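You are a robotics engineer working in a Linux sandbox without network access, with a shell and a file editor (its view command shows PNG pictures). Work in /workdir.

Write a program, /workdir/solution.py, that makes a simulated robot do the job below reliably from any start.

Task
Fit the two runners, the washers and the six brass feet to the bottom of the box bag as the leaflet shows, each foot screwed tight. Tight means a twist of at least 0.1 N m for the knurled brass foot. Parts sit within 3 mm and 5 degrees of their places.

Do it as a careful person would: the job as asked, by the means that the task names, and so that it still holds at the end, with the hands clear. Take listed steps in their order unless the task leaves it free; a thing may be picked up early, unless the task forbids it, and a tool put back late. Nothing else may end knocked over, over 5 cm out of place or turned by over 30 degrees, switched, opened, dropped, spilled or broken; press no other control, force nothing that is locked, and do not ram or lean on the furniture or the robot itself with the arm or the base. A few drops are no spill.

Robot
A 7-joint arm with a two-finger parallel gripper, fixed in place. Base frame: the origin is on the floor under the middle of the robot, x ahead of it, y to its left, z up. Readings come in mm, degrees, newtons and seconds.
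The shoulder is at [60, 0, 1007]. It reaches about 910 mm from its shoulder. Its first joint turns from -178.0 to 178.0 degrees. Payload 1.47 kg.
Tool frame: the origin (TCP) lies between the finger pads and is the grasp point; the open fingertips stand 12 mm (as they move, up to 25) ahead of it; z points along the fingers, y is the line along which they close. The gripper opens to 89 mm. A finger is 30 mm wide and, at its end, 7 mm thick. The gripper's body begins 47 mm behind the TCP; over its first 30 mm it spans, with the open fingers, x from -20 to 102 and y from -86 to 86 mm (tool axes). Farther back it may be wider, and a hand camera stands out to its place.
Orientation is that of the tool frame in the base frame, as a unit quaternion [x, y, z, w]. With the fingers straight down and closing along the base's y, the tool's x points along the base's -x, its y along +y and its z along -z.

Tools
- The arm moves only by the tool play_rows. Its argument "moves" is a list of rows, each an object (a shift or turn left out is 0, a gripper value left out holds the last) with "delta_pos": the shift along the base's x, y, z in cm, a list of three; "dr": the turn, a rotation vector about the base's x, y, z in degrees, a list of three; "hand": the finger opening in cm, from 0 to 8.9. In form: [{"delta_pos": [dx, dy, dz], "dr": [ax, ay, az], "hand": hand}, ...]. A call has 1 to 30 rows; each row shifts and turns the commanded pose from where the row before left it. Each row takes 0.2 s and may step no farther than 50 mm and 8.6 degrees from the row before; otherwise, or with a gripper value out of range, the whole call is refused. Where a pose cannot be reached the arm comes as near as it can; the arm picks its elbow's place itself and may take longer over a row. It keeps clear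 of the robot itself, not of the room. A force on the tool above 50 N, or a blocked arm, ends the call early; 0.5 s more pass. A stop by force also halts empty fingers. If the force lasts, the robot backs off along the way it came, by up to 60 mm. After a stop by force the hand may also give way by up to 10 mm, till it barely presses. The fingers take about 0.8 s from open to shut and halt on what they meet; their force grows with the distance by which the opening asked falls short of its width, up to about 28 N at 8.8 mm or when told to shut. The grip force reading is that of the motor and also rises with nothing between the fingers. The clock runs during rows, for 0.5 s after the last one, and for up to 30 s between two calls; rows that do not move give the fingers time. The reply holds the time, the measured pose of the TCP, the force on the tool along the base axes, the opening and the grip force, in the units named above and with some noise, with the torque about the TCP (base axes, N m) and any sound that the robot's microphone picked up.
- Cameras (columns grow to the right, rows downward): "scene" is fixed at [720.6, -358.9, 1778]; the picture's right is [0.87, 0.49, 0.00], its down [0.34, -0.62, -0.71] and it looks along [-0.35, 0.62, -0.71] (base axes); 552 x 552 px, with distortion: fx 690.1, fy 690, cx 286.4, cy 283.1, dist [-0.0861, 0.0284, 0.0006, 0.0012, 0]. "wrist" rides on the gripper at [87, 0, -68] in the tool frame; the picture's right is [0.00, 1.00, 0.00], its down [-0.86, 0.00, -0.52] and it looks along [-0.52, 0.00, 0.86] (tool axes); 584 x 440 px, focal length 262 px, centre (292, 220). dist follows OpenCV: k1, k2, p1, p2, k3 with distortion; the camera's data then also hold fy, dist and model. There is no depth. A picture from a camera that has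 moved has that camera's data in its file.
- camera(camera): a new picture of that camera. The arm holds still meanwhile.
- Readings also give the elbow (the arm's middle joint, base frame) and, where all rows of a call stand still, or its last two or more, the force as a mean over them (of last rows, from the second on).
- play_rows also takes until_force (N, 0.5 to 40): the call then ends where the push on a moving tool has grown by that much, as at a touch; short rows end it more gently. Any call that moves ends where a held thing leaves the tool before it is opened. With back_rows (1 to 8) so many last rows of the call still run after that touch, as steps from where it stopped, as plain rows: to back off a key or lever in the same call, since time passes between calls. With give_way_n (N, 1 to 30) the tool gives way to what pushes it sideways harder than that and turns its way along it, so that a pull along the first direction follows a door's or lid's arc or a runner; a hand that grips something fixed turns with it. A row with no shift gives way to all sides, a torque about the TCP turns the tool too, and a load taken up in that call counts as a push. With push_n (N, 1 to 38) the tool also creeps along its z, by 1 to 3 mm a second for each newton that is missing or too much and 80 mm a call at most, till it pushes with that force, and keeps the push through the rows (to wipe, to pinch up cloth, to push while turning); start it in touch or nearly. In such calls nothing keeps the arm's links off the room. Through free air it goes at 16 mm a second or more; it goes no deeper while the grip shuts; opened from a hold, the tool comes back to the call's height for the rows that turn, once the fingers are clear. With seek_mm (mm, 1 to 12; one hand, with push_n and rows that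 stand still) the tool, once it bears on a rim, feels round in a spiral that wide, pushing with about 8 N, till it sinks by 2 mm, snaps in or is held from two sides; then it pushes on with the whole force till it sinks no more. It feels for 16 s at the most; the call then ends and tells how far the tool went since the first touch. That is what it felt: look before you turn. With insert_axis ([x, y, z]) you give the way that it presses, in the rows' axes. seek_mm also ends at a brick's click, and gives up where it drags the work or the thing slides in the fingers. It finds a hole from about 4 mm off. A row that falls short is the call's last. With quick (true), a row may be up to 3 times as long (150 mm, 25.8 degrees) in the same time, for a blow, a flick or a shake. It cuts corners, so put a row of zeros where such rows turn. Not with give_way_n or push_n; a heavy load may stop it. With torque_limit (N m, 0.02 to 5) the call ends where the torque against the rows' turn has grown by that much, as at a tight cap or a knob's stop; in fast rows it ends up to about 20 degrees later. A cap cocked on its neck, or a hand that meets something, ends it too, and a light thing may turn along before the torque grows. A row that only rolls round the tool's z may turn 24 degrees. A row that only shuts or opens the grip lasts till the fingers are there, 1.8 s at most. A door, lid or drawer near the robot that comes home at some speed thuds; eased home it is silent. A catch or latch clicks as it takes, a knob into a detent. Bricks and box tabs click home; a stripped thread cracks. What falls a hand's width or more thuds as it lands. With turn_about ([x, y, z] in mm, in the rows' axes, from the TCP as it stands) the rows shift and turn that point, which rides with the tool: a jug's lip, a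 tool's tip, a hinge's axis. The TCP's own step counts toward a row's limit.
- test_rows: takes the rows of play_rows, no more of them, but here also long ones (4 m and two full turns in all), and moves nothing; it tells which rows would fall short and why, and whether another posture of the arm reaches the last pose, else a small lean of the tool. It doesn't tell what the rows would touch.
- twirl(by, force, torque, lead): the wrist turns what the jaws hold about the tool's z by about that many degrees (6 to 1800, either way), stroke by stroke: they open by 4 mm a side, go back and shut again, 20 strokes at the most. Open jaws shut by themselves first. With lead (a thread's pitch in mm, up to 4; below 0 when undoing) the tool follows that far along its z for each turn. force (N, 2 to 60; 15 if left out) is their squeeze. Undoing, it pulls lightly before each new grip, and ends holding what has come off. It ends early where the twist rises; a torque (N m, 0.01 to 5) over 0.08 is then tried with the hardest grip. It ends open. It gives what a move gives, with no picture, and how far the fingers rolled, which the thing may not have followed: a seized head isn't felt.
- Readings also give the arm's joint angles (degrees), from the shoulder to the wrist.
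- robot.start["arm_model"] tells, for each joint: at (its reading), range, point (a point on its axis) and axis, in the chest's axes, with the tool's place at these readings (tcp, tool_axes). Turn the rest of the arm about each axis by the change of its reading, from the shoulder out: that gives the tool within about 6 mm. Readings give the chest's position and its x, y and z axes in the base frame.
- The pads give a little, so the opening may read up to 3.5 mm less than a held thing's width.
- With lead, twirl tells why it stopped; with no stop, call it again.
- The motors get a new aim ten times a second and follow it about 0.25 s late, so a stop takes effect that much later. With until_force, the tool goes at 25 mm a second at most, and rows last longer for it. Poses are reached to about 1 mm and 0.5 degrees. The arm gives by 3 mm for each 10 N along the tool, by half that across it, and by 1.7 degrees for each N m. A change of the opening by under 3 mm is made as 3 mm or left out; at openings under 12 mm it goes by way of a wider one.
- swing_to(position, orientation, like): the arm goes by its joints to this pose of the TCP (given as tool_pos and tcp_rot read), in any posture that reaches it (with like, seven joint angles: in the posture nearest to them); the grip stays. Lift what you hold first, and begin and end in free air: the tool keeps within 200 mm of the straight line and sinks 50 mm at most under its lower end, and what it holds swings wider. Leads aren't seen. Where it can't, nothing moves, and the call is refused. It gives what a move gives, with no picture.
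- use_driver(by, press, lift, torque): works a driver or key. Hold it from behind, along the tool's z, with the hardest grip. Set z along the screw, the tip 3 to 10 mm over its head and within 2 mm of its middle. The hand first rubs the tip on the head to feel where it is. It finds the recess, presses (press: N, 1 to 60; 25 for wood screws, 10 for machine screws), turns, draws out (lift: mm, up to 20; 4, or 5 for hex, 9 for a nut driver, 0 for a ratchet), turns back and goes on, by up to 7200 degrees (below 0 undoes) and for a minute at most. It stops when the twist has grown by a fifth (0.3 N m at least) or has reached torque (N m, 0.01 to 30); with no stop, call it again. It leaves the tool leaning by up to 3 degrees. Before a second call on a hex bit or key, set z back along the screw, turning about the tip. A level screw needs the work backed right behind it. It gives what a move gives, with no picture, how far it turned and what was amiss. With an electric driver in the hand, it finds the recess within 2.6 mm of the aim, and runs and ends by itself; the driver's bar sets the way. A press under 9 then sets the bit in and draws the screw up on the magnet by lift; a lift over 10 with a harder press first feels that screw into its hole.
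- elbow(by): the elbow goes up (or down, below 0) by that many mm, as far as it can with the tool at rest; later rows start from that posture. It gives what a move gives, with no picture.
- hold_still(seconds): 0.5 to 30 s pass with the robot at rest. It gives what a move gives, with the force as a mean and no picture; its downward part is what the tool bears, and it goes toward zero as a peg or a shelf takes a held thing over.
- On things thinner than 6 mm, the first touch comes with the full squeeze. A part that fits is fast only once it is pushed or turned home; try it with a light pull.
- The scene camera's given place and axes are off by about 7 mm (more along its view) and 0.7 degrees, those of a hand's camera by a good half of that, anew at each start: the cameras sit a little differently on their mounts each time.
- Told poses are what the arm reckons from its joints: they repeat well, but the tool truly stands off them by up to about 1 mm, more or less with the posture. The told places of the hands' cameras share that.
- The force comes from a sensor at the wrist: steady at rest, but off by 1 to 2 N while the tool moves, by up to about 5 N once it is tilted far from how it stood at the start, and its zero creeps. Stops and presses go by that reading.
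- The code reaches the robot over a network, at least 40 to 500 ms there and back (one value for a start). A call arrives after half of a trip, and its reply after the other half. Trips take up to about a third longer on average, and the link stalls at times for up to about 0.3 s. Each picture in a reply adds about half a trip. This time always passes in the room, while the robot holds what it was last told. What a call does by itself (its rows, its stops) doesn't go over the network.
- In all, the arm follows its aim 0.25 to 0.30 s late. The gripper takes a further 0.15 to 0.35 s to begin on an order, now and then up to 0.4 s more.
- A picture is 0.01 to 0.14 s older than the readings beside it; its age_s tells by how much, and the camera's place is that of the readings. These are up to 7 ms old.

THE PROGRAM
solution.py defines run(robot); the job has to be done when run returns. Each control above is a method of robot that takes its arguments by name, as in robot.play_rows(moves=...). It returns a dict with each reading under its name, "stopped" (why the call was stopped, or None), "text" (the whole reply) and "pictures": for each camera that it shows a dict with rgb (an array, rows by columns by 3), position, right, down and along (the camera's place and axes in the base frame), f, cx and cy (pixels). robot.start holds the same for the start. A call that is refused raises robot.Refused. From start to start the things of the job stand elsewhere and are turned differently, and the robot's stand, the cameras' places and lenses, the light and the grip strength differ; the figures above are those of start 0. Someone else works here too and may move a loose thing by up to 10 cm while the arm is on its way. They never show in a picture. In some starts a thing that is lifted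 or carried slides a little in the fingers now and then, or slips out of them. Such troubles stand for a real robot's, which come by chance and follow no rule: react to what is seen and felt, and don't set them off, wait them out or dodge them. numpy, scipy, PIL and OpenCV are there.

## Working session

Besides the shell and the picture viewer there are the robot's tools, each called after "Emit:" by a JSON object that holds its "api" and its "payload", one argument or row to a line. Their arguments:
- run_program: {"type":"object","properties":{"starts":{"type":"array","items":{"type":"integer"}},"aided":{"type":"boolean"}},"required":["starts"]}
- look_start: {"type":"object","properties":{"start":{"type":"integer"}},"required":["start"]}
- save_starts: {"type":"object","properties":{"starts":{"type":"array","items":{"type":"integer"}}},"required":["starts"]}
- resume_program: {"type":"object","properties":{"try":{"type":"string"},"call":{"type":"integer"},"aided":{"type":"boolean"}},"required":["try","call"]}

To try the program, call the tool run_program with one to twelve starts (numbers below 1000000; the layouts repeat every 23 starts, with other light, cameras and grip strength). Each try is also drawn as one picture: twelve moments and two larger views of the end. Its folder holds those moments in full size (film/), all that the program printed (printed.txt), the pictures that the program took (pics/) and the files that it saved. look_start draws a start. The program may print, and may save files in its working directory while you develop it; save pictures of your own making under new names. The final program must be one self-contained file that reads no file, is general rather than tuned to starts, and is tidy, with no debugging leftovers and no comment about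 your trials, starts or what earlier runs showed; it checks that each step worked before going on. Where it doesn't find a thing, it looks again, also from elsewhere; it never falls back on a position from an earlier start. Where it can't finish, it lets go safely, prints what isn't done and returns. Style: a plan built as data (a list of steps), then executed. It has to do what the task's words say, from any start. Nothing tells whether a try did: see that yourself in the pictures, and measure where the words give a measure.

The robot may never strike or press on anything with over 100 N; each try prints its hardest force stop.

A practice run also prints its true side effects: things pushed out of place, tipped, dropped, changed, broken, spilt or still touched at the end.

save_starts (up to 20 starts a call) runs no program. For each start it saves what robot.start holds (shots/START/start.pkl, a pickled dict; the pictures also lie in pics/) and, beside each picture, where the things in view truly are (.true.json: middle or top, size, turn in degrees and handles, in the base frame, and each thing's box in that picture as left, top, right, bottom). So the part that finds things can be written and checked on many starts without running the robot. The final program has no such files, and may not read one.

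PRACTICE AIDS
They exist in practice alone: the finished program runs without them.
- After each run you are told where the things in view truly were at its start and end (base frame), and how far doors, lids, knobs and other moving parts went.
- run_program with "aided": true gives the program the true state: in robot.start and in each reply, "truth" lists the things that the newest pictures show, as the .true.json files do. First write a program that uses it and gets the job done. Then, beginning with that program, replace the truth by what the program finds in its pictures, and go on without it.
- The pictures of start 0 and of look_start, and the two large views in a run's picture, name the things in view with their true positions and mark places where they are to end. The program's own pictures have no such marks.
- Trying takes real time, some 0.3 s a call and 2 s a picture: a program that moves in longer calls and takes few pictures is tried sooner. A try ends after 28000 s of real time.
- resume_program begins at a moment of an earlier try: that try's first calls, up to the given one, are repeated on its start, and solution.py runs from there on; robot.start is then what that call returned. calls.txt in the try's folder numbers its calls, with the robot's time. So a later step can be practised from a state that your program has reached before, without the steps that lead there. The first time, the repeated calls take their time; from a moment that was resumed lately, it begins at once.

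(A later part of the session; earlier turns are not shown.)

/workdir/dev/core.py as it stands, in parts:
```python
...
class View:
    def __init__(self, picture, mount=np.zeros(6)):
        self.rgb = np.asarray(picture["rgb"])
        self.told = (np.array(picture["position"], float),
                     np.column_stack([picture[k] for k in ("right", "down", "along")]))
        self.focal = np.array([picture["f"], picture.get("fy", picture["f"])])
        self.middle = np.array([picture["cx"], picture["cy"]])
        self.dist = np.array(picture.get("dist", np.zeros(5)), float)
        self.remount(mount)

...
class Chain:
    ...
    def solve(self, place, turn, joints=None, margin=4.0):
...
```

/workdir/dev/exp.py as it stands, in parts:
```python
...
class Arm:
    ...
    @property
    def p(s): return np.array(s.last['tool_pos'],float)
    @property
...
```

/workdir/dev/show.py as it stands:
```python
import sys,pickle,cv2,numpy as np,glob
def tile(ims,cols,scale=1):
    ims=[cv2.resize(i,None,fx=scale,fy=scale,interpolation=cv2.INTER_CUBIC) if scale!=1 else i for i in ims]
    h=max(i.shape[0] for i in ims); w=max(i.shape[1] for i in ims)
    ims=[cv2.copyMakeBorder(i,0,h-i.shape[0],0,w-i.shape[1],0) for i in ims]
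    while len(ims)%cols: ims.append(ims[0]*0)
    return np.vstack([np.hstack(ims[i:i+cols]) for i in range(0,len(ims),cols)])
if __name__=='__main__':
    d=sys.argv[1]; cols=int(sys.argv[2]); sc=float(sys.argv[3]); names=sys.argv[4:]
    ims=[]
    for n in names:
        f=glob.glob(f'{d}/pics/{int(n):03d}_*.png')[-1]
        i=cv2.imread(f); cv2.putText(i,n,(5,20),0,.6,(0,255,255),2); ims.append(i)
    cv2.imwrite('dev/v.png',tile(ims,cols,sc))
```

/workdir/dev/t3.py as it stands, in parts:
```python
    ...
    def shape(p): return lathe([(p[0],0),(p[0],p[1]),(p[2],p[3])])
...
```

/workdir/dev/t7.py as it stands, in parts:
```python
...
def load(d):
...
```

View /workdir/dev/v.png

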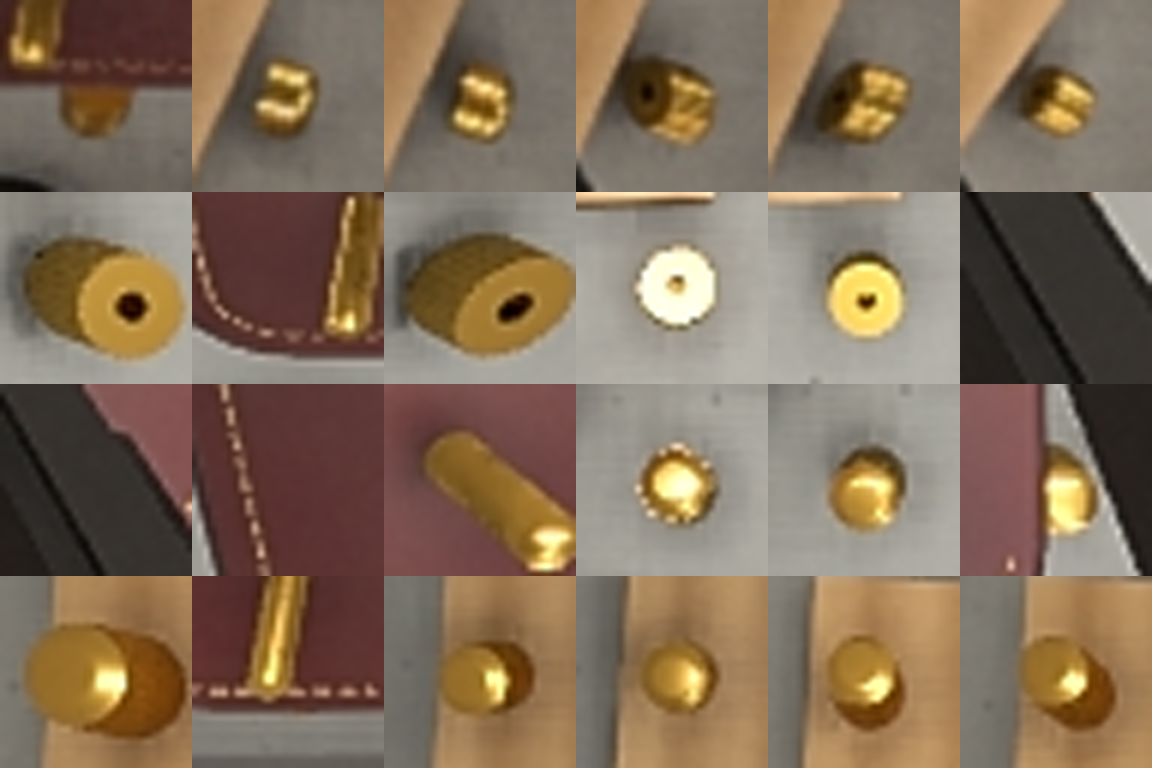

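```bash
cd /workdir; python3 dev/t3.py 2>&1 | tail -6; mkdir -p src; cat > src/a_geometry.py <<'E'
"""Fit two runners, six washers and six brass feet to the studs of an upturned box bag.

Lengths are in mm, angles in degrees and forces in N. The bench frame has its origin under the
middle of the bag, x away from the robot and y along the bag, to the left.
"""
from dataclasses import dataclass, replace
from functools import cached_property
from itertools import combinations, product

import cv2
import numpy as np
from scipy import ndimage
from scipy.optimize import least_squares
from scipy.spatial.transform import Rotation as Rot

# The workplace.
TABLE = 740.0
BOARD = TABLE + 8
BAG_TOP = TABLE + 123
CRADLE_TOP = TABLE + 62
TALLEST = TABLE + 272
BAG_HALF = (65, 118)
CRADLE_HALF = (83, 135)
LEAFLET_LEAN = 30.0
STUD_ROWS = (37.0, -37.0)
STUD_COLUMNS = (85.0, 0.0, -85.0)
STUD_LENGTH = 19.0
THREAD_PITCH = 0.8

# The hand, in the tool frame.
FINGER_TIP = 25.0
FINGER_HALF = 15.0
FINGER_THICKNESS = 7.0
WIDE_OPEN = 89.0
CAMERA = np.array([87.0, 0.0, -68.0])
CAMERA_PITCH = 31.0

CRUISE = BAG_TOP + 77
UP = np.array([0.0, 0.0, 1.0])


class Setback(Exception):
    """A try at a step has failed; the step may be tried again."""


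# ---------------------------------------------------------------------------------------------
# Geometry

def heading(angle):
    return np.array([np.cos(np.radians(angle)), np.sin(np.radians(angle)), 0.0])


def bearing(vector):
    return np.degrees(np.arctan2(vector[1], vector[0]))


def wrap(angle):
    return (angle + 180) % 360 - 180


def norm(vectors):
    return np.linalg.norm(vectors, axis=-1)


def unit(vectors):
    return vectors / norm(vectors)[..., None]


def about_z(angle):
    return Rot.from_euler("z", angle, degrees=True)


def lathe(*profile, count=32):
    """Points on the rings (radius, height) of a turned body."""
    angles = np.linspace(0, 2 * np.pi, count, endpoint=False)
    return np.vstack([np.c_[r * np.cos(angles), r * np.sin(angles), np.full(count, z)]
                      for r, z in profile])


@dataclass(frozen=True, eq=False)
class Pose:
    """A tool pose: fingers down and camera towards `yaw`; `pitch` lifts the camera's side."""
    place: np.ndarray
    yaw: float
    pitch: float = 0.0
    roll: float = 0.0

    @classmethod
    def read(cls, reading):
        upright = Rot.from_quat(reading["tcp_rot"]) * Rot.from_quat([1, 0, 0, 0])
        yaw, dip, roll = upright.as_euler("ZYX", degrees=True)
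        return cls(np.array(reading["tool_pos"], float), yaw, -dip, roll)

    @cached_property
    def turn(self):
        upright = Rot.from_euler("ZYX", [self.yaw, -self.pitch, self.roll], degrees=True)
        return upright * Rot.from_quat([1, 0, 0, 0])

    @cached_property
    def axes(self):
        return self.turn.as_matrix().T

    def world(self, points):
        return self.place + points @ self.axes

    def shifted(self, shift):
        return replace(self, place=self.place + shift)

    def bringing(self, point, goal):
        """The same attitude, placed so that a point of the tool frame lies at `goal`."""
        return self.shifted(goal - self.world(point))


class Frame:
    """The bench frame; heights are the same as in the base frame."""

    def __init__(self, middle, yaw):
        self.origin = np.array([middle[0], middle[1], 0.0])
        self.yaw = yaw
        self.axes = about_z(yaw).as_matrix().T

    def world(self, points):
        return self.origin + np.asarray(points, float) @ self.axes

    def local(self, points):
        return (points - self.origin) @ self.axes.T


class Grid:
    """Square cells on the bench."""

    def __init__(self, frame, xs, ys, cell):
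        self.frame, self.cell, self.corner = frame, cell, np.array([xs[0], ys[0]])
        self.x, self.y = np.meshgrid(np.arange(*xs, cell), np.arange(*ys, cell), indexing="ij")
        self.points = frame.world(np.dstack([self.x, self.y, np.zeros(self.x.shape)]))

    def cells(self, points):
        index = np.rint((self.frame.local(points)[..., :2] - self.corner) / self.cell).astype(int)
        return tuple(np.clip(index[..., k], 0, self.x.shape[k] - 1) for k in (0, 1))

    def box(self, half, radius=0.0, middle=(0, 0)):
        over = [np.maximum(np.abs(along - at) - size + radius, 0)
                for along, at, size in zip((self.x, self.y), middle, half)]
        return np.hypot(*over) <= radius


# ---------------------------------------------------------------------------------------------
# The parts

@dataclass(frozen=True, eq=False)
class Kind:
    """A sort of part. Its own frame has the origin in its middle and z along its hole."""
    name: str
    width: float        # between the jaws
    height: float
    side: tuple         # heights between which its side is straight
    tips: float         # how far above its underside the fingertips should end
    body: np.ndarray    # points on its surface
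    cue: str            # the picture layer in which its marks stand out
    mark: np.ndarray    # points on the outline of one mark
    marks: np.ndarray   # where its marks are


HOLES = np.array([[x, 0.0, 0.0] for x in STUD_COLUMNS])
ALONE = np.zeros((1, 3))
WASHER_BODY = lathe((12, -2), (12, 2))
FOOT_BODY = lathe((9, -6.75), (9, 3.25), (8, 5.3), (4, 6.75))
RUNNER_BODY = np.vstack([lathe((13, -4), (13, 4), count=12) + [x, 0, 0]
                         for x in np.linspace(-92, 92, 13)])
STUD_BODY = lathe((2.5, 0), (2.5, STUD_LENGTH - 2), (1, STUD_LENGTH))

RUNNER = Kind("runner", 26, 8, (-4, 4), -1.0, RUNNER_BODY, "dark", lathe((3, 4)), HOLES)
WASHER = Kind("washer", 24, 4, (-2, 2), -3.0, WASHER_BODY, "dark", WASHER_BODY, ALONE)
FOOT = Kind("foot", 18, 13.5, (-6.75, 3.25), 2.5, FOOT_BODY, "brass", FOOT_BODY, ALONE)


@dataclass(frozen=True, eq=False)
class Part:
    kind: Kind
    place: np.ndarray
    turn: Rot = Rot.identity()

    @property
    def axis(self):
        return self.turn.apply(UP)

    @property
    def tilt(self):
        return np.degrees(np.arccos(np.clip(self.axis[2], -1, 1)))

    @cached_property
    def body(self):
        return self.place + self.turn.apply(self.kind.body)

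    @property
    def bottom(self):
        return self.body[:, 2].min()

    def marks(self):
        return [self.place + self.turn.apply(self.kind.mark + at) for at in self.kind.marks]

    def nudged(self, shift, twist=(0, 0, 0)):
        return Part(self.kind, self.place + shift, Rot.from_rotvec(twist, degrees=True) * self.turn)

    def carried(self, pose):
        """From the tool frame to the base frame."""
        return Part(self.kind, pose.world(self.place), pose.turn * self.turn)

    def held(self, pose):
        """From the base frame to the tool frame."""
        return Part(self.kind, pose.axes @ (self.place - pose.place), pose.turn.inv() * self.turn)


E
cat > src/b_vision.py <<'E'
# ---------------------------------------------------------------------------------------------
# Pictures

RAYS = lathe((1, 0), count=24)[:, :2].T


def extent(pixels):
    """How far an outline reaches in each of a fan of directions."""
    return (pixels @ RAYS).max(axis=0)


def disc(diameter):
    size = int(diameter) | 1
    return cv2.getStructuringElement(cv2.MORPH_ELLIPSE, (size, size))


class View:
    """A picture with its camera. Colours are taken relative to `grey`, the table's colour."""

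    def __init__(self, picture, mount=np.zeros(6), grey=np.full(3, 120.0)):
        self.rgb = np.asarray(picture["rgb"], np.float32)
        self.size = np.array(self.rgb.shape[1::-1])
        self.told = (np.array(picture["position"], float),
                     np.column_stack([picture[name] for name in ("right", "down", "along")]))
        self.focal = np.array([picture["f"], picture.get("fy", picture["f"])])
        self.middle = np.array([picture["cx"], picture["cy"]])
        self.bend = np.array(picture.get("dist", (0, 0)), float)[:2]
        self.grey = grey
        self.remount(mount)

    def remount(self, mount):
        """Correct the told camera pose by a shift and a turn in the camera's own axes."""
        place, axes = self.told
        self.place = place + axes @ mount[:3]
        self.axes = axes @ Rot.from_rotvec(mount[3:], degrees=True).as_matrix()

    def project(self, points):
        local = (points - self.place) @ self.axes
        flat = local[..., :2] / np.maximum(local[..., 2:], 1e-3)
        if self.bend.any():
            square = np.minimum((flat ** 2).sum(-1, keepdims=True), 1.0)
            flat = flat * (1 + self.bend[0] * square + self.bend[1] * square ** 2)
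        return flat * self.focal + self.middle

    def shows(self, points):
        pixels = self.project(points)
        return ((pixels > 1) & (pixels < self.size - 2)).all(axis=-1)

    def sample(self, image, points):
        """The image's values at a 2-D array of points; 0 outside the picture."""
        pixels = np.clip(self.project(points), -9999, 9999).astype(np.float32)
        return cv2.remap(image.astype(np.float32), pixels[..., 0], pixels[..., 1], cv2.INTER_LINEAR)

    def lookup(self, mask, points):
        pixels = np.rint(np.clip(self.project(points), 0, self.size - 1)).astype(int)
        return mask[pixels[..., 1], pixels[..., 0]] & self.shows(points)

    def colours(self, blur):
        smooth = (cv2.GaussianBlur(self.rgb, (0, 0), blur) + 4) / (self.grey + 4)
        return smooth.astype(np.float32).transpose(2, 0, 1)

    def tones(self, blur):
        """Redness, yellowness and brightness as logarithms of ratios; 0 on the table."""
        red, green, blue = np.log(self.colours(blur))
        return red - green, green - blue, green

    @cached_property
    def brass(self):
        red, green, blue = self.colours(0.5)
        return 0.89 * green - 0.25 * red - blue

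    @cached_property
    def dark(self):
        return -self.colours(0.5)[0]

    @cached_property
    def tan(self):
        redness, yellowness, _ = self.tones(1.0)
        return (np.abs(redness - 0.38) < 0.1) & (np.abs(yellowness - 0.37) < 0.17)

    def leather(self):
        redness, yellowness, _ = self.tones(1.0)
        return (redness > 0.2) & (yellowness < 0.35 * redness)

    def floors(self):
        """Masks of the bare table, and of table and wooden boards together."""
        redness, yellowness, light = self.tones(1.3)
        table = ((np.abs(redness + 0.005) < 0.033) & (np.abs(yellowness) < 0.05)
                 & (light > -0.8) & (light < 0.45))
        wood = (np.abs(redness - 0.22) < 0.065) & (np.abs(yellowness - 0.3) < 0.1) & (light > -0.7)
        table, wood = (ndimage.binary_opening(mask, np.ones((4, 4))) for mask in (table, wood))
        return table, ndimage.binary_closing(table | wood, np.ones((5, 5)))

    def outline(self, cue, points, slack, zoom=4):
        """The extent of the patch of `cue` most like the given body and within `slack` pixels."""
        if not self.shows(points).all():
            return None
        expected = self.project(points)
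        low = np.maximum(np.floor(expected.min(0) - slack - 3), 0).astype(int)
        high = np.ceil(expected.max(0) + slack + 4).astype(int)
        patch = getattr(self, cue)[low[1]:high[1], low[0]:high[0]]
        patch = cv2.resize(patch, None, fx=zoom, fy=zoom, interpolation=cv2.INTER_LINEAR)
        area = cv2.contourArea(cv2.convexHull(expected.astype(np.float32))) * zoom ** 2
        inner, outer = np.quantile(patch, [1 - 0.6 * area / patch.size, 0.4])
        if inner - outer < 0.07:
            return None
        labels, count = ndimage.label(ndimage.binary_fill_holes(patch > (inner + outer) / 2))
        found = [extent((np.argwhere(labels == label)[:, ::-1] + 0.5) / zoom - 0.5 + low)
                 for label in range(1, count + 1) if 0.5 < (labels == label).sum() / area < 1.8]
        misses = [np.abs(seen - extent(expected)).mean() for seen in found]
        return found[int(np.argmin(misses))] if found and min(misses) < slack else None


def find_leather(view):
    """Points of the largest patch of maroon leather, taken to lie level with the bag's bottom."""
    grid = Grid(Frame((0, 0), 0), (-900, 1000), (-1000, 1000), 2.0)
    mask = ndimage.binary_opening(view.sample(view.leather(), grid.points + UP * BAG_TOP) > 0.5,
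                                  np.ones((9, 9)))
    labels, count = ndimage.label(mask)
    if not count:
        return np.zeros((0, 3))
    return grid.points[labels == 1 + np.bincount(labels.ravel())[1:].argmax()]


def table_colour(views, frame):
    """The commonest colour around the bag."""
    points = Grid(frame, (-230, 130), (-300, 300), 6.0).points + UP * TABLE
    colours = np.vstack([view.sample(cv2.GaussianBlur(view.rgb, (0, 0), 1.5), points)[view.shows(points)]
                         for view in views])
    hues = -np.diff(np.log(colours + 4))
    counts, edges = np.histogramdd(hues, [np.arange(-0.4, 0.4, 0.01)] * 2)
    peak = np.unravel_index(ndimage.gaussian_filter(counts, 1).argmax(), counts.shape)
    return np.median(colours[norm(hues - edges[0][list(peak)] - 0.005) < 0.03], axis=0)


def calibrate(views, frame):
    """Fit the camera's mounting error and the bag's place to the studs' outlines in all views."""
    def studs(guess):
        bag = Frame(guess[6:8], guess[9])
        return [bag.world([x, y, guess[8]]) + STUD_BODY for x, y in product(STUD_ROWS, STUD_COLUMNS)]

    def misfit(guess):
        for view in views:
            view.remount(guess[:6])
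        bodies = studs(guess)
        misses = [extent(view.project(bodies[k])) + guess[10] - seen for view, k, seen in sightings]
        return np.concatenate(misses + [guess[:6] * 0.05])

    guess = np.r_[np.zeros(6), frame.origin[:2], BAG_TOP, frame.yaw, 0.0]
    for slack in (20, 6, 3):
        sightings = [(view, k, view.outline("brass", body, slack))
                     for view in views for k, body in enumerate(studs(guess))]
        sightings = [sighting for sighting in sightings if sighting[2] is not None]
        if len(sightings) < 20:
            raise Setback("the studs are not seen")
        guess = least_squares(misfit, guess, loss="cauchy", f_scale=0.5).x
        error = np.median(np.abs(misfit(guess)))
    if error > 0.8:
        raise Setback("the studs do not agree between the pictures")
    return guess[:6], Frame(guess[6:8], guess[9]), guess[8]


def spots(view, kind, grid, level):
    """Where round marks of a kind's size and colour appear, if they are at this level."""
    diameter = np.ptp(kind.mark[:, 0]) / grid.cell
    points = grid.points + UP * level
    if kind.cue == "brass":
        mask = ndimage.binary_fill_holes(view.sample(view.brass, points) > 0.005)
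    else:
        red = -view.sample(view.dark, points)
        ground = cv2.morphologyEx(red, cv2.MORPH_CLOSE, disc(1.35 * diameter + 3))
        mask = ndimage.binary_fill_holes(red < 0.72 * ground)
    mask = cv2.morphologyEx(mask.astype(np.uint8), cv2.MORPH_OPEN, disc(0.45 * diameter))
    tan = ndimage.uniform_filter(view.sample(view.tan, points), int(20 / grid.cell))
    found = []
    for contour in cv2.findContours(mask, cv2.RETR_EXTERNAL, cv2.CHAIN_APPROX_NONE)[0]:
        (column, row), sizes, _ = cv2.minAreaRect(contour)
        sizes = (np.array(sizes) + 1) / diameter
        on_runner = tan[int(row), int(column)] > 0.5
        if sizes.min() > 0.6 and sizes.max() < 1.55 and (on_runner or kind is not RUNNER):
            found.append(grid.frame.world([*(grid.corner + np.array([row, column]) * grid.cell), level]))
    return found


def triangulate(views, kind, grid, level):
    """Marks near this level on which at least two views agree."""
    rays = [(view.place, spot) for view in views for spot in spots(view, kind, grid, level)]
    if not rays:
        return []
    eyes, hits = np.array(rays).transpose(1, 0, 2)
    across = np.eye(3) - np.einsum("ni,nj->nij", unit(hits - eyes), unit(hits - eyes))

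    def crossing(chosen):
        return np.linalg.solve(across[chosen].sum(0), np.einsum("nij,nj->i", across[chosen], hits[chosen]))

    options = []
    for pair in map(list, combinations(range(len(rays)), 2)):
        if norm(np.diff(hits[pair], axis=0)) < 20 and norm(np.diff(eyes[pair], axis=0)) > 40:
            misses = norm(np.einsum("nij,nj->ni", across, crossing(pair) - hits))
            if misses[pair].max() < 1.5 and abs(crossing(pair)[2] - level) < 16:
                options.append(((misses < 3).sum() - misses[pair].max(), crossing(misses < 3)))
    marks = []
    for _, mark in sorted(options, key=lambda option: -option[0]):
        if all(norm((mark - other)[:2]) > 14 for other in marks):
            marks.append(mark)
    return marks


def detect(views, kind, grid, level):
    """Parts of a kind that lie on or a little above this level."""
    marks = triangulate(views, kind, grid, level + 10)
    if kind is not RUNNER:
        return [Part(kind, mark) for mark in marks]
    runners = []
    for one, other in combinations(marks, 2):
        middle, length = (one + other) / 2, norm(one - other)
        if abs(length - np.ptp(STUD_COLUMNS)) < 4 and min(norm(mark - middle) for mark in marks) < 5:
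            runners.append(Part(kind, middle - UP * kind.height / 2, about_z(bearing(one - other))))
    return runners


def outlines(part, views, slack):
    sightings = [(view, k, view.outline(part.kind.cue, mark, slack))
                 for view in views for k, mark in enumerate(part.marks())]
    return [sighting for sighting in sightings if sighting[2] is not None]


def adjust(part, sightings, shifts, twists):
    """Fit a part to its outlines. `shifts` and `twists` are the motions that are to be expected."""
    shifts, twists = np.reshape(shifts, (-1, 3)), np.reshape(twists, (-1, 3))

    def moved(amounts):
        return part.nudged(amounts[:len(shifts)] @ shifts, amounts[len(shifts):-1] @ twists)

    def misfit(amounts):
        marks = moved(amounts).marks()
        misses = [extent(view.project(marks[k])) + amounts[-1] / 2 - seen for view, k, seen in sightings]
        return np.concatenate(misses + [amounts])

    fit = least_squares(misfit, np.zeros(len(shifts) + len(twists) + 1), loss="soft_l1",
                        f_scale=0.5, diff_step=None, xtol=1e-4, ftol=1e-4)
    return moved(fit.x), np.abs(fit.fun[:-len(fit.x)]).mean()


def locate(part, views):
    """The part's exact pose from two or more views, or None if they do not show it there."""
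    anywhere, any_turn = 10 * np.eye(3), 30 * np.eye(3)
    sightings = outlines(part, views, 7)
    if len({view for view, _, _ in sightings}) < 2:
        return None
    guesses = [part]
    if part.kind is FOOT:
        lying = [about_z(yaw) * Rot.from_euler("y", tilt, degrees=True)
                 for yaw, tilt in [(0, 0), (0, 180)] + [(yaw, 90) for yaw in range(0, 360, 60)]]
        guesses = [replace(part, turn=turn) for turn in lying]
    part, error = min((adjust(guess, sightings, anywhere, any_turn) for guess in guesses),
                      key=lambda fit: fit[1])
    resting = 90 * round(part.tilt / 90)
    if abs(part.tilt - resting) < (3 if part.kind is RUNNER else 10):
        part = part.nudged(np.zeros(3), unit(np.cross(UP, part.axis) + 1e-9) * (resting - part.tilt))
        part, error = adjust(part, sightings, anywhere, 30 * UP)
    return part if error < 0.9 else None


E
cat > src/c_terrain.py <<'E'
# ---------------------------------------------------------------------------------------------
# Obstacles

class Terrain:
    """Heights of everything on the bench: what is not seen to be free counts as taken."""

    def __init__(self, views, frame, top):
        self.grid = Grid(frame, (-252, 420), (-560, 460), 2.0)
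        self.height = np.full(self.grid.x.shape, TALLEST)
        self.fields = None
        for view in views:
            self.carve(view)
        bare = self.height == TABLE
        self.wall = self.grid.y[0, bare[self.grid.x[:, 0] < 100].mean(0) > 0.5].max(initial=0) + 2
        self.add_leaflet(bare)
        self.add_bag(top)
        self.height[0] = TABLE
        self.height[self.grid.y > self.wall] = 2000

    def carve(self, view):
        """A line of sight that ends on the table or on a board passes over whatever is below."""
        table, low = view.floors()
        for level in np.arange(TABLE, TALLEST, 8):
            doubtful = self.height > level
            seen = view.lookup(low if level > TABLE else table, self.grid.points[doubtful] + UP * level)
            self.height[doubtful] = np.where(seen, level, self.height[doubtful])

    def add_leaflet(self, bare):
        """The leaflet leans back from the front edge of the large hidden patch behind the bag."""
        x, y = self.grid.x, self.grid.y
        hidden = ndimage.binary_opening(~bare & (x > CRADLE_HALF[0] + 10) & (y < self.wall),
                                        np.ones((15, 15)))
        labels, count = ndimage.label(hidden)
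        if not count:
            return
        patch = labels == 1 + np.bincount(labels.ravel())[1:].argmax()
        ys, xs = y[0, patch.any(0)], x[patch.argmax(0), 0][patch.any(0)]
        gap = len(ys) // 4
        slope = np.median((xs[gap:] - xs[:-gap]) / (ys[gap:] - ys[:-gap]))
        offset = np.median(xs - slope * ys)
        ends = (ys + slope * xs)[np.abs(xs - slope * ys - offset) < 5]
        behind, along = x - slope * y - offset, y + slope * x
        under = (behind >= 0) & (along > ends.min() - 6) & (along < ends.max() + 6)
        rise = 8 * np.ceil((behind + 2) / np.tan(np.radians(LEAFLET_LEAN)) / 8)
        self.height[under] = np.minimum(TABLE + rise, TALLEST)[under]

    def add_bag(self, top):
        box, height = self.grid.box, self.height
        beside = box(np.add(CRADLE_HALF, 30))
        height[beside & (self.grid.x < CRADLE_HALF[0] + 10)] = np.minimum(
            height[beside & (self.grid.x < CRADLE_HALF[0] + 10)], TABLE + 24)
        height[box(CRADLE_HALF)] = CRADLE_TOP
        height[box((8, 90), middle=(-BAG_HALF[0], 0))] = top - 24
        height[box(BAG_HALF, 15)] = top
        for row in STUD_ROWS:
            height[box((13, 105), 13, (row, 0))] = top + RUNNER.height
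            for column in STUD_COLUMNS:
                height[box((11, 11), 11, (row, column))] = top + 26

    def take(self, part):
        """Clear the place where a part lies, down to its underside."""
        if self.on_bag(part.place):
            return
        mask = np.zeros(self.height.shape, np.uint8)
        cv2.fillConvexPoly(mask, cv2.convexHull(np.column_stack(self.grid.cells(part.body)[::-1])), 1)
        mask = (cv2.dilate(mask, disc(5)) > 0) & ~self.grid.box(CRADLE_HALF)
        level = TABLE + 8 * max(np.floor((part.bottom - TABLE + 3) / 8), 0)
        self.height[mask] = np.minimum(self.height[mask], level)
        self.fields = None

    def on_bag(self, point):
        return (np.abs(self.grid.frame.local(point)[:2]) < BAG_HALF).all()

    def level(self, points):
        return self.height[self.grid.cells(points)]

    def hides(self, eye, point):
        line = point + np.linspace(25, 300, 56)[:, None] * unit(eye - point)
        return (self.level(line) > line[:, 2])[line[:, 2] < eye[2]].any()

    def room(self, points):
        """The least sideways distance from the points to anything taller; below 0 inside it."""
        if self.fields is None:
            self.levels = np.r_[0, np.unique(self.height)[:-1]]
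            self.fields = np.array([self.distances(self.height > level) for level in self.levels])
        layer = np.searchsorted(self.levels, points[..., 2], side="right") - 1
        return self.fields[(layer, *self.grid.cells(points))].min()

    def distances(self, taken):
        outside, inside = (np.minimum(cv2.distanceTransform(mask.astype(np.uint8), cv2.DIST_L2, 5), 30)
                           for mask in (~taken, taken))
        return ((outside - inside + taken - 0.5) * self.grid.cell).astype(np.float16)


def loft(*sections, spacing):
    """Points on a skin stretched over closed outlines that have equally many corners."""
    points = []
    for near, far in zip(map(np.array, sections), map(np.array, sections[1:])):
        for share in np.linspace(0, 1, int(norm(far - near).max() / spacing) + 2):
            ring = near + share * (far - near)
            points += [np.linspace(a, b, int(norm(b - a) / spacing) + 1, endpoint=False)
                       for a, b in zip(ring, np.roll(ring, 1, axis=0))]
    return np.vstack(points)


def oblong(z, xs, ys):
    return [(xs[i], ys[j], z) for i, j in ((0, 0), (0, 1), (1, 1), (1, 0))]


def octagon(z, thick, thin, wide):
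    half = [(-thin, wide), (thin, wide), (thick, 15), (thick, -15)]
    return [(sign * x, sign * y, z) for sign in (1, -1) for x, y in half]


HOUSING = np.vstack([
    loft(octagon(-48, 19, 16, 48), octagon(-78, 33, 21, 52), octagon(-150, 38, 24, 48), spacing=8),
    loft(oblong(-82, (-53, -30), (-15, 15)), oblong(-120, (-53, -30), (-15, 15)), spacing=7),
    loft(oblong(-63, (76, 98), (-13, 13)), oblong(-76, (70, 104), (-13, 13)),
         oblong(-98, (78, 104), (-13, 13)), spacing=8),
    np.linspace((75, 0, -85), (35, 0, -120), 8),
    lathe(*[(40, z) for z in range(-150, -290, -20)], count=16)])


@lru_cache
def fingers(opening):
    """Points on both fingers and, apart from them, on their knuckles."""
    inner, across = opening / 2, (-FINGER_HALF, FINGER_HALF)
    finger = loft(oblong(FINGER_TIP, across, (inner, inner + FINGER_THICKNESS)),
                  oblong(-22, across, (inner, inner + 13)), spacing=5)
    knuckle = loft(oblong(-24, (-7, 7), (inner, inner + 14)),
                   oblong(-46, (-7, 7), (inner, min(inner + 49, 86))),
                   oblong(-74, (-7, 7), (inner, 54)), spacing=8)
    return [np.vstack([points, points * [1, -1, 1]]) for points in (finger, knuckle)]


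class Body:
    """What the arm can reach, and the space that its hand and wrist take up."""

    def __init__(self, start):
        model = start["arm_model"]
        joints, tool_z = np.array(model["point"]), np.array(model["tool_axes"][2])
        self.shoulder = start["chest position"] + joints[1] @ np.array(start["chest axes"])
        self.span = norm(joints[3] - joints[1]) + norm(joints[5] - joints[3])
        self.hand_length = (model["tcp"] - joints[5]) @ tool_z
        self.wrist_offset = norm(np.cross(model["tcp"] - joints[5], tool_z))

    def azimuth(self, place):
        return bearing(place - self.shoulder)

    def twist(self, pose):
        """Roughly the angle of the last joint."""
        return wrap(self.azimuth(pose.place) - pose.yaw)

    def wrist(self, pose):
        along = pose.axes[2]
        heel = pose.place - self.hand_length * along
        inward = self.shoulder - heel
        return heel + self.wrist_offset * unit(inward - (inward @ along) * along)

    def slack(self, pose):
        """How far the wrist is from its outer and inner limits."""
        stretch = norm(self.wrist(pose) - self.shoulder)
        return min(self.span - stretch, stretch - 150)

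    def points(self, pose, opening):
        """Points on the hand and the wrist; all but the fingers are lowered by a margin."""
        finger, knuckle = fingers(opening)
        wrist = self.wrist(pose)
        inward = unit(self.shoulder - wrist)
        right = unit(np.cross(UP, inward))
        forearm = [wrist + back * inward + side * right - (48 - 0.2 * max(back, 0)) * UP
                   for back in range(-40, 130, 20) for side in range(-45, 106, 15)]
        rest = np.vstack([pose.world(knuckle), pose.world(HOUSING), forearm])
        return np.vstack([pose.world(finger), rest - 4 * UP])


E
sed -i 's/from functools import cached_property/from functools import cached_property, lru_cache/' src/a_geometry.py
cat > dev/off.py <<'E'
import sys,pickle,glob,json,time; sys.path.insert(0,'dev')
for fn in sorted(glob.glob('src/[a-z]_*.py')): exec(compile(open(fn).read(),fn,'exec'))
from show import tile
np.set_printoptions(linewidth=200,suppress=True,precision=1)
def load13(s):
    log=pickle.load(open(f'runs/013_start{s}/log.pkl','rb')); c,f=dict(log)['frame']; fr=Frame(c,f)
    pics=[r['pictures']['wrist'] for t,r in log if t in('first','survey','bag')]
    grey=table_colour([View(p) for p in pics[:7]],fr); V=[View(p,grey=grey) for p in pics]
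    mount,fr,top=calibrate(V,fr); T={}
    for t,r in log:
        if t in('first','survey'):
            for o in r['truth']: T[(o['name'],tuple(o['centre']))]=o
    return V,mount,fr,top,list(T.values())
E
cat > dev/t11.py <<'E'
exec(open('dev/off.py').read())
ims=[]
for s in (1,3,7,9,10,11,12,13,15,18,19,20):
    t0=time.time(); V,mount,fr,top,T=load13(s); ter=Terrain(V[:7],fr,top); t1=time.time()
    g=Grid(fr,(-300,280),(-440,380),1.5); out=[]
    for kind,nm in((RUNNER,'leather'),(WASHER,'washer'),(FOOT,'foot')):
        P=detect(V[:7],kind,g,TABLE); tr=np.array([o['centre'] for o in T if nm in o['name']])
        e=[norm(tr-p.place).min() for p in P]
        out.append((len(P),round(max([x for x in e if x<8]+[0]),1),[fr.local(p.place).round().tolist() for p,x in zip(P,e) if x>=8],len(detect(V[:7],kind,g,top))))
    print(s,mount,round(top,1),ter.wall,out,round(t1-t0,1),round(time.time()-t1,1))
    ims.append(cv2.applyColorMap((np.sqrt((np.minimum(ter.height,1100)[::-1,::-1]-740)/360)*255).astype(np.uint8),cv2.COLORMAP_TURBO))
cv2.imwrite('dev/v.png',tile(ims,4,.9))
E
python3 dev/t11.py
```

```text
2 [471.33 288.28 755.13   3.01] 0.20763385362196873
2 [451.38 203.94 760.52   2.93] 0.1873089493609822
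3 [432.56 123.31 762.83   2.14] 0.5166990931732424
4 [547.76 -19.43 756.03  11.14   5.05] 0.4962753884059167
8 [ 481.1  -102.07  740.96    8.36    9.83    8.66    9.68    3.58   11.98] 0.7407191275614562
13 [532.16  52.35 740.02   7.81  11.62   8.96  10.2    4.68  13.54] 0.971873298756087
1 [-0.1  1.3 -5.   0.2  0.2 -0.6] 863.0 334.0 [(1, np.float64(1.2), [], 0), (8, np.float64(5.3), [[-194.0, 80.0, 751.0], [-192.0, -85.0, 748.0]], 5), (6, np.float64(2.8), [], 0)] 2.5 1.3
3 [ 3.6 -0.9 -5.1  0.3  0.5  0. ] 863.0 334.0 [(2, np.float64(0.9), [], 0), (9, np.float64(3.6), [[-174.0, 108.0, 755.0], [-145.0, 151.0, 755.0], [-143.0, -52.0, 748.0]], 3), (4, np.float64(2.6), [[-223.0, 220.0, 737.0]], 0)] 2.5 1.1
7 [ 2.6 -2.2  3.   0.3  0.5 -0.2] 862.3 334.0 [(2, np.float64(1.5), [], 0), (8, np.float64(3.5), [[-164.0, -45.0, 752.0], [-265.0, -45.0, 744.0]], 3), (6, np.float64(4.2), [], 0)] 2.7 1.2
9 [-3.8  1.1  2.4  0.2 -0.   0.3] 862.9 334.0 [(2, np.float64(0.9), [], 0), (9, np.float64(4.4), [[-146.0, 62.0, 747.0], [-146.0, -109.0, 743.0], [85.0, -204.0, 748.0]], 6), (6, np.float64(3.4), [], 0)] 2.7 1.1
10 [-0.9  1.2  4.6  0.3  0.   0.2] 862.0 334.0 [(2, np.float64(1.0), [], 0), (9, np.float64(4.8), [[-80.0, -362.0, 752.0], [-179.0, 69.0, 755.0], [-144.0, -91.0, 748.0]], 3), (6, np.float64(4.6), [], 0)] 2.6 1.3
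11 [ 2.4  3.2 -3.8  0.6 -0.4 -0. ] 862.7 334.0 [(1, np.float64(1.3), [], 0), (9, np.float64(4.5), [[-180.0, 91.0, 753.0], [-163.0, -72.0, 748.0], [-65.0, 163.0, 747.0]], 0), (3, np.float64(2.7), [], 1)] 2.6 1.1
12 [ 3.1  4.  -4.1  0.2  0.  -0. ] 862.9 336.0 [(2, np.float64(0.9), [], 0), (9, np.float64(4.0), [[-163.0, 99.0, 750.0], [-181.0, -67.0, 748.0], [81.0, -448.0, 735.0]], 5), (6, np.float64(2.8), [], 0)] 2.5 1.2
13 [ 1.1 -1.4  0.7  0.5 -0.3 -0.3] 863.1 350.0 [(2, np.float64(0.8), [], 0), (11, np.float64(4.0), [[-57.0, -287.0, 749.0], [-188.0, 79.0, 754.0], [-187.0, 26.0, 762.0], [-69.0, 137.0, 745.0], [-164.0, -84.0, 744.0]], 4), (6, np.float64(1.5), [], 0)] 2.4 1.1
15 [-1.8 -1.   2.6 -0.2 -0.1 -0. ] 863.3 334.0 [(2, np.float64(0.6), [], 0), (8, np.float64(4.3), [[-158.0, -90.0, 750.0], [-143.0, 74.0, 753.0]], 1), (4, np.float64(1.6), [], 0)] 2.4 1.1
18 [-1.   3.4 -7.5 -0.1 -0.3  0.3] 863.2 332.0 [(2, np.float64(0.9), [], 0), (9, np.float64(2.6), [[-173.0, 50.0, 751.0], [-169.0, -115.0, 750.0], [-128.0, -116.0, 748.0]], 3), (6, np.float64(4.0), [], 1)] 2.6 1.1
19 [ 2.  -0.3  3.   0.4 -0.2  0.1] 862.8 344.0 [(2, np.float64(0.8), [], 0), (8, np.float64(4.4), [[-161.0, 40.0, 752.0], [-183.0, -123.0, 747.0]], 7), (4, np.float64(2.1), [], 1)] 2.4 1.2
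20 [-1.4 -1.5 -0.7  0.3 -0.1  0.3] 863.2 342.0 [(2, np.float64(0.8), [], 0), (12, np.float64(5.2), [[-179.0, -110.0, 749.0], [-169.0, 55.0, 752.0], [-72.0, -261.0, 753.0], [247.0, -264.0, 758.0], [-88.0, -259.0, 743.0], [-163.0, -437.0, 740.0]], 3), (6, np.float64(7.1), [], 1)] 2.4 1.2
```

```bash
cd /workdir; cat > dev/t12.py <<'E'
exec(open('dev/off.py').read())
ims=[]
for s,ks in ((3,(1,4)),(11,(1,5))):
    V,mount,fr,top,T=load13(s)
    g=Grid(fr,(-270,180),(-380,330),1.2)
    for k in ks:
        v=V[k]; P=g.points+UP*750
        rgb=v.sample(v.rgb,P)[::-1,::-1,::-1].astype(np.uint8).copy()
        r,y,l=v.tones(.6)
        a=v.sample(y-r,P)[::-1,::-1]; b=v.sample(v.brass,P)[::-1,::-1]
        ims+=[rgb]+[cv2.applyColorMap(np.clip(x,0,255).astype(np.uint8),cv2.COLORMAP_TURBO) for x in(a*400+60,b*500+128)]
cv2.imwrite('dev/v.png',tile(ims,3,1))
E
python3 dev/t12.py
```

```text
(no output)
```

View /workdir/dev/v.png

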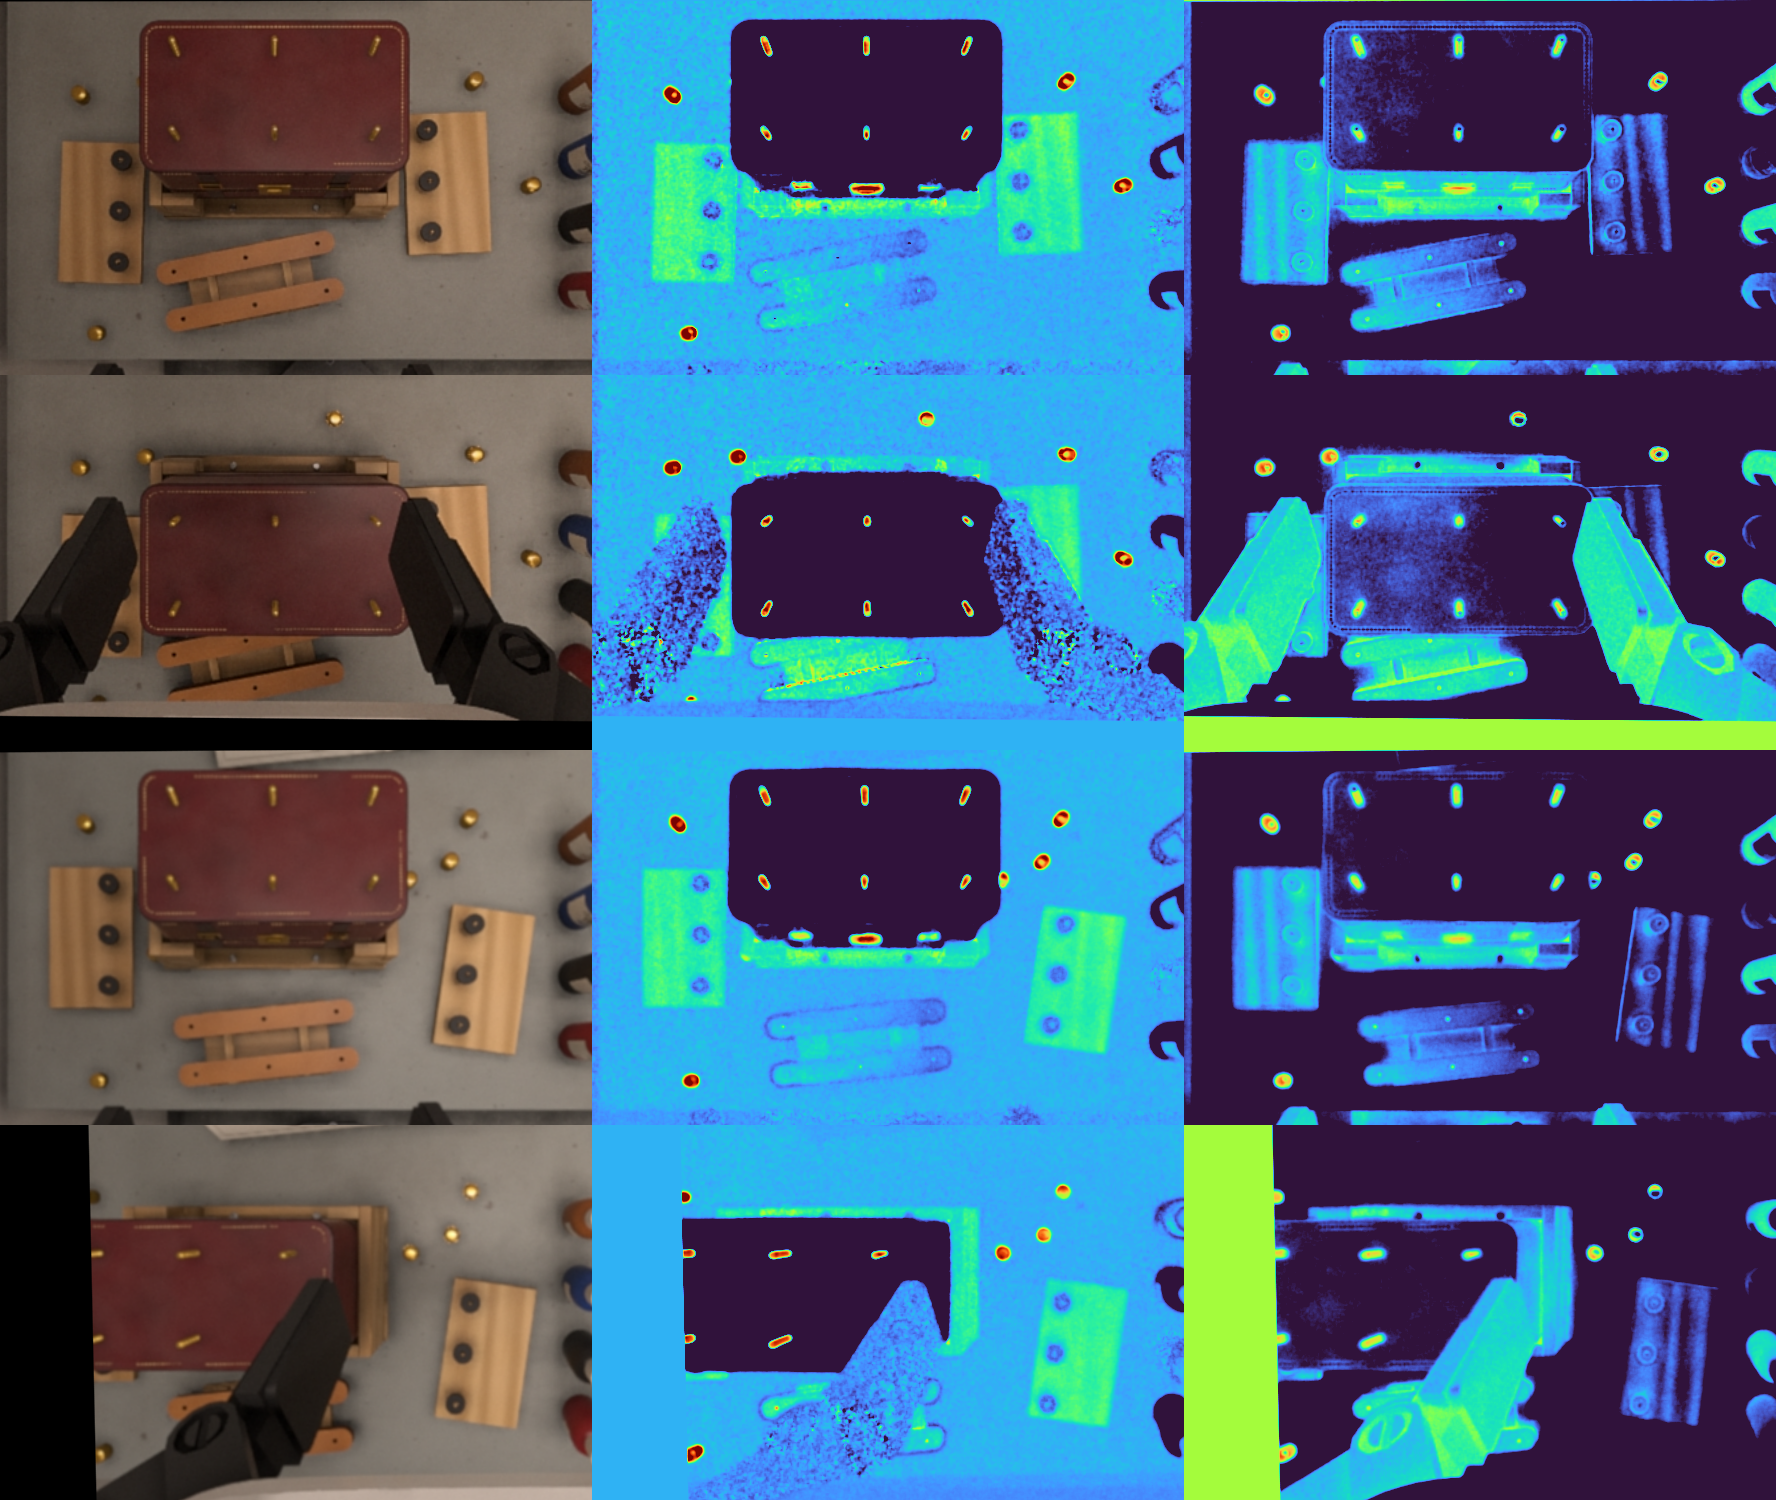

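```bash
cd /workdir; python3 - <<'E'
s=open('src/b_vision.py').read()
s=s.replace('''        red, green, blue = self.colours(0.5)
        return 0.89 * green - 0.25 * red - blue
''','''        red, green, blue = np.log(self.colours(0.5) + 0.03)
        return np.clip(2 * green - red - blue, 0, 0.45)
''')
a=s.index('def spots('); b=s.index('def triangulate(')
s=s[:a]+'''def spots(view, kind, grid, level):
    """Where round marks of a kind's size and colour appear, if they are at this level."""
    diameter = np.ptp(kind.mark[:, 0]) / grid.cell
    points = grid.points + UP * level
    cue = view.sample(getattr(view, kind.cue), points)
    if kind is FOOT:
        mask, fitting, sizes = cue > 0.24, np.ones_like(cue), (0.65, 1.55)
    elif kind is WASHER:
        mask = cue > 0.72 * cv2.morphologyEx(cue, cv2.MORPH_OPEN, disc(1.5 * diameter))
        fitting, sizes = view.sample(view.colourless, points), (0.8, 1.3)
    else:
        mask = cue > 0.82 * cv2.morphologyEx(cue, cv2.MORPH_OPEN, disc(2.2 * diameter))
        fitting, sizes = view.sample(view.tan, points), (0.6, 1.7)
    mask = ndimage.binary_opening(ndimage.binary_fill_holes(mask), disc(0.5 * diameter))
    fitting = ndimage.uniform_filter(fitting, int(17 / grid.cell))
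    found = []
    for contour in cv2.findContours(mask.astype(np.uint8), cv2.RETR_EXTERNAL, cv2.CHAIN_APPROX_NONE)[0]:
        (column, row), across, _ = cv2.minAreaRect(contour)
        across = (np.array(across) + 1) / diameter
        if sizes[0] < across.min() and across.max() < sizes[1] and fitting[int(row), int(column)] > 0.5:
            found.append(grid.frame.world([*(grid.corner + np.array([row, column]) * grid.cell), level]))
    return found


'''+s[b:]
s=s.replace('''    def leather(self):''','''    @cached_property
    def colourless(self):
        redness, yellowness, light = self.tones(1.0)
        return (np.hypot(redness - 0.05, yellowness - 0.03) < 0.17) & (light < -0.1)

    def leather(self):''')
open('src/b_vision.py','w').write(s)
s=open('dev/t11.py').read()
s=s.replace("out.append((len(P),round(max([x for x in e if x<8]+[0]),1),","Q=[locate(p,V[:7]) for p in P]; e2=[norm(tr-q.place).min() if q else -1 for q in Q]; print('    ',np.array(e2),[int(q.tilt) for q in Q if q and q.tilt>1]) if len(sys.argv)>1 else 0\n        out.append((len(P),float(round(max([x for x in e if x<8]+[0]),1)),")
open('dev/t11.py','w').write(s)
E
python3 dev/t11.py 1
```

```text
     [1.6 1.3] []
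     [ 2.7  3.1  4.9  4.4  3.7  4.4 -1. ] [10, 23, 13, 15, 15]
     [ 3.7  2.   3.9 -1.   3.7  3.5] [180, 14, 169, 180, 180]
1 [-0.1  1.3 -4.9  0.2  0.2 -0.6] 863.2 334.0 [(2, 1.8, [], 0), (7, 5.3, [[-194.0, 80.0, 750.0]], 0), (6, 2.7, [], 0)] 2.7 2.6
     [0.5 1. ] []
     [3.1 3.5 4.  3.4 4.3 3.2] [11, 19, 15, 14, 17, 14]
     [ 0.8  0.8  0.6  2.7 -1.   2.6] [15, 11, 180, 180]
3 [ 3.6 -0.9 -5.1  0.3  0.5  0. ] 863.3 334.0 [(2, 1.0, [], 0), (6, 3.4, [], 0), (6, 5.8, [], 0)] 2.6 2.2
     [0.6 0.9] [6, 8]
     [-1.   2.4  3.5  3.5  3.8  3.5] [12, 15, 20, 11]
     [1.4 3.7 0.6 1.1 3.8 3.6] [179, 180, 180]
7 [ 2.5 -2.2  3.   0.3  0.5 -0.2] 862.5 334.0 [(2, 1.2, [], 0), (6, 3.5, [], 0), (6, 4.5, [], 0)] 2.7 2.2
     [0.7 1. ] [3]
     [ 2.9  4.   3.4  2.6 -1.   3.7  3.4] [19, 15, 15]
     [3.2 3.  3.1 3.2 2.  2.8] [180, 169, 180, 180, 12, 180]
9 [-3.8  1.1  2.4  0.2 -0.   0.3] 863.1 334.0 [(2, 1.0, [], 0), (7, 3.8, [[-146.0, 60.0, 749.0]], 1), (6, 2.0, [], 2)] 2.7 2.4
     [0.7 0.6] []
     [ 4.1  3.3  3.8  4.1  3.7  3.3 -1. ] [19, 11, 16, 15]
     [2.8 3.2 4.1 1.  3.9 1.3] [180, 168, 180, 10, 180]
10 [-1.   1.3  4.6  0.3  0.   0.2] 862.3 334.0 [(2, 0.6, [], 0), (7, 4.7, [[-141.0, -100.0, 765.0]], 0), (6, 2.4, [], 0)] 2.7 2.4
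     [1.3 1.2] [3]
     [ 4.1  4.4  4.6  4.7 -1.   4.4 -1. ] [13, 16, 14, 26, 23]
     [1.4 0.3 2.1 2.8 1.7 0.9] [12, 15, 52, 167, 51]
11 [ 2.3  3.2 -3.7  0.6 -0.3 -0. ] 863.0 334.0 [(2, 1.3, [], 0), (7, 4.4, [[-179.0, 90.0, 753.0]], 0), (6, 3.1, [], 0)] 2.3 2.1
     [0.1 0.6] [8, 7]
     [ 2.7  2.8 -1.   2.3  2.2 -1. ] [23]
     [2.3 2.4 4.3 1.5 3.8 1.4] [180, 180, 180, 180, 180, 10]
12 [ 3.   4.3 -4.3  0.3  0.  -0. ] 863.3 336.0 [(2, 0.8, [], 0), (6, 3.6, [], 0), (6, 3.0, [], 0)] 2.5 2.1
     [0.7 0.8] [5, 8]
     [1.9 2.  2.1 2.2 3.  3.3] [14, 10, 21, 21]
     [0.7 1.4 1.3 2.2 2.  2.1] [17, 90, 180, 180]
13 [ 1.  -1.4  0.7  0.5 -0.3 -0.3] 863.4 350.0 [(2, 0.6, [], 0), (6, 3.1, [], 0), (6, 1.9, [], 0)] 2.5 2.3
     [0.6 0.2] [6]
     [1.8 2.5 3.3 3.6 2.3] [11, 23, 27, 13]
     [2.4 0.6 0.5 2.5 0.7 0.9] [180, 163]
15 [-1.8 -1.1  2.7 -0.2 -0.1 -0. ] 863.4 334.0 [(2, 0.5, [], 0), (5, 4.0, [], 0), (6, 1.1, [], 0)] 2.4 2.3
     [0.8 1. ] [6, 6]
     [ 2.9  3.1  3.2  2.4 -1.   2.8] [12, 20, 17, 13, 15]
     [1.  2.6 0.7 2.  0.5 4.1] [180, 12, 180, 166]
18 [-1.   3.4 -7.4 -0.1 -0.2  0.3] 863.4 332.0 [(2, 1.0, [], 0), (6, 3.1, [], 0), (6, 3.4, [], 0)] 2.6 2.2
     [1.1 1.5] [7, 10]
     [2.9 4.1 2.7 3.4 4.  3.6] [23, 14, 22, 17]
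     [3.5 3.8 4.1 0.9 3.9 3.6] [180, 180, 180, 180, 180]
19 [ 2.  -0.2  3.1  0.4 -0.2  0.1] 863.0 344.0 [(2, 1.1, [], 0), (6, 5.7, [], 0), (6, 3.1, [], 0)] 2.4 2.4
     [0.6 0.4] [4, 8]
     [2.6 4.4 2.9 3.  2.8 2.3] [10, 18, 17, 20, 16]
     [2.8 3.  3.6 2.9 2.6 4.4] [180, 180, 180, 180, 180, 26]
20 [-1.4 -1.6 -0.6  0.3 -0.1  0.3] 863.3 342.0 [(2, 0.6, [], 0), (6, 4.8, [], 0), (6, 2.0, [], 0)] 2.4 2.4
```

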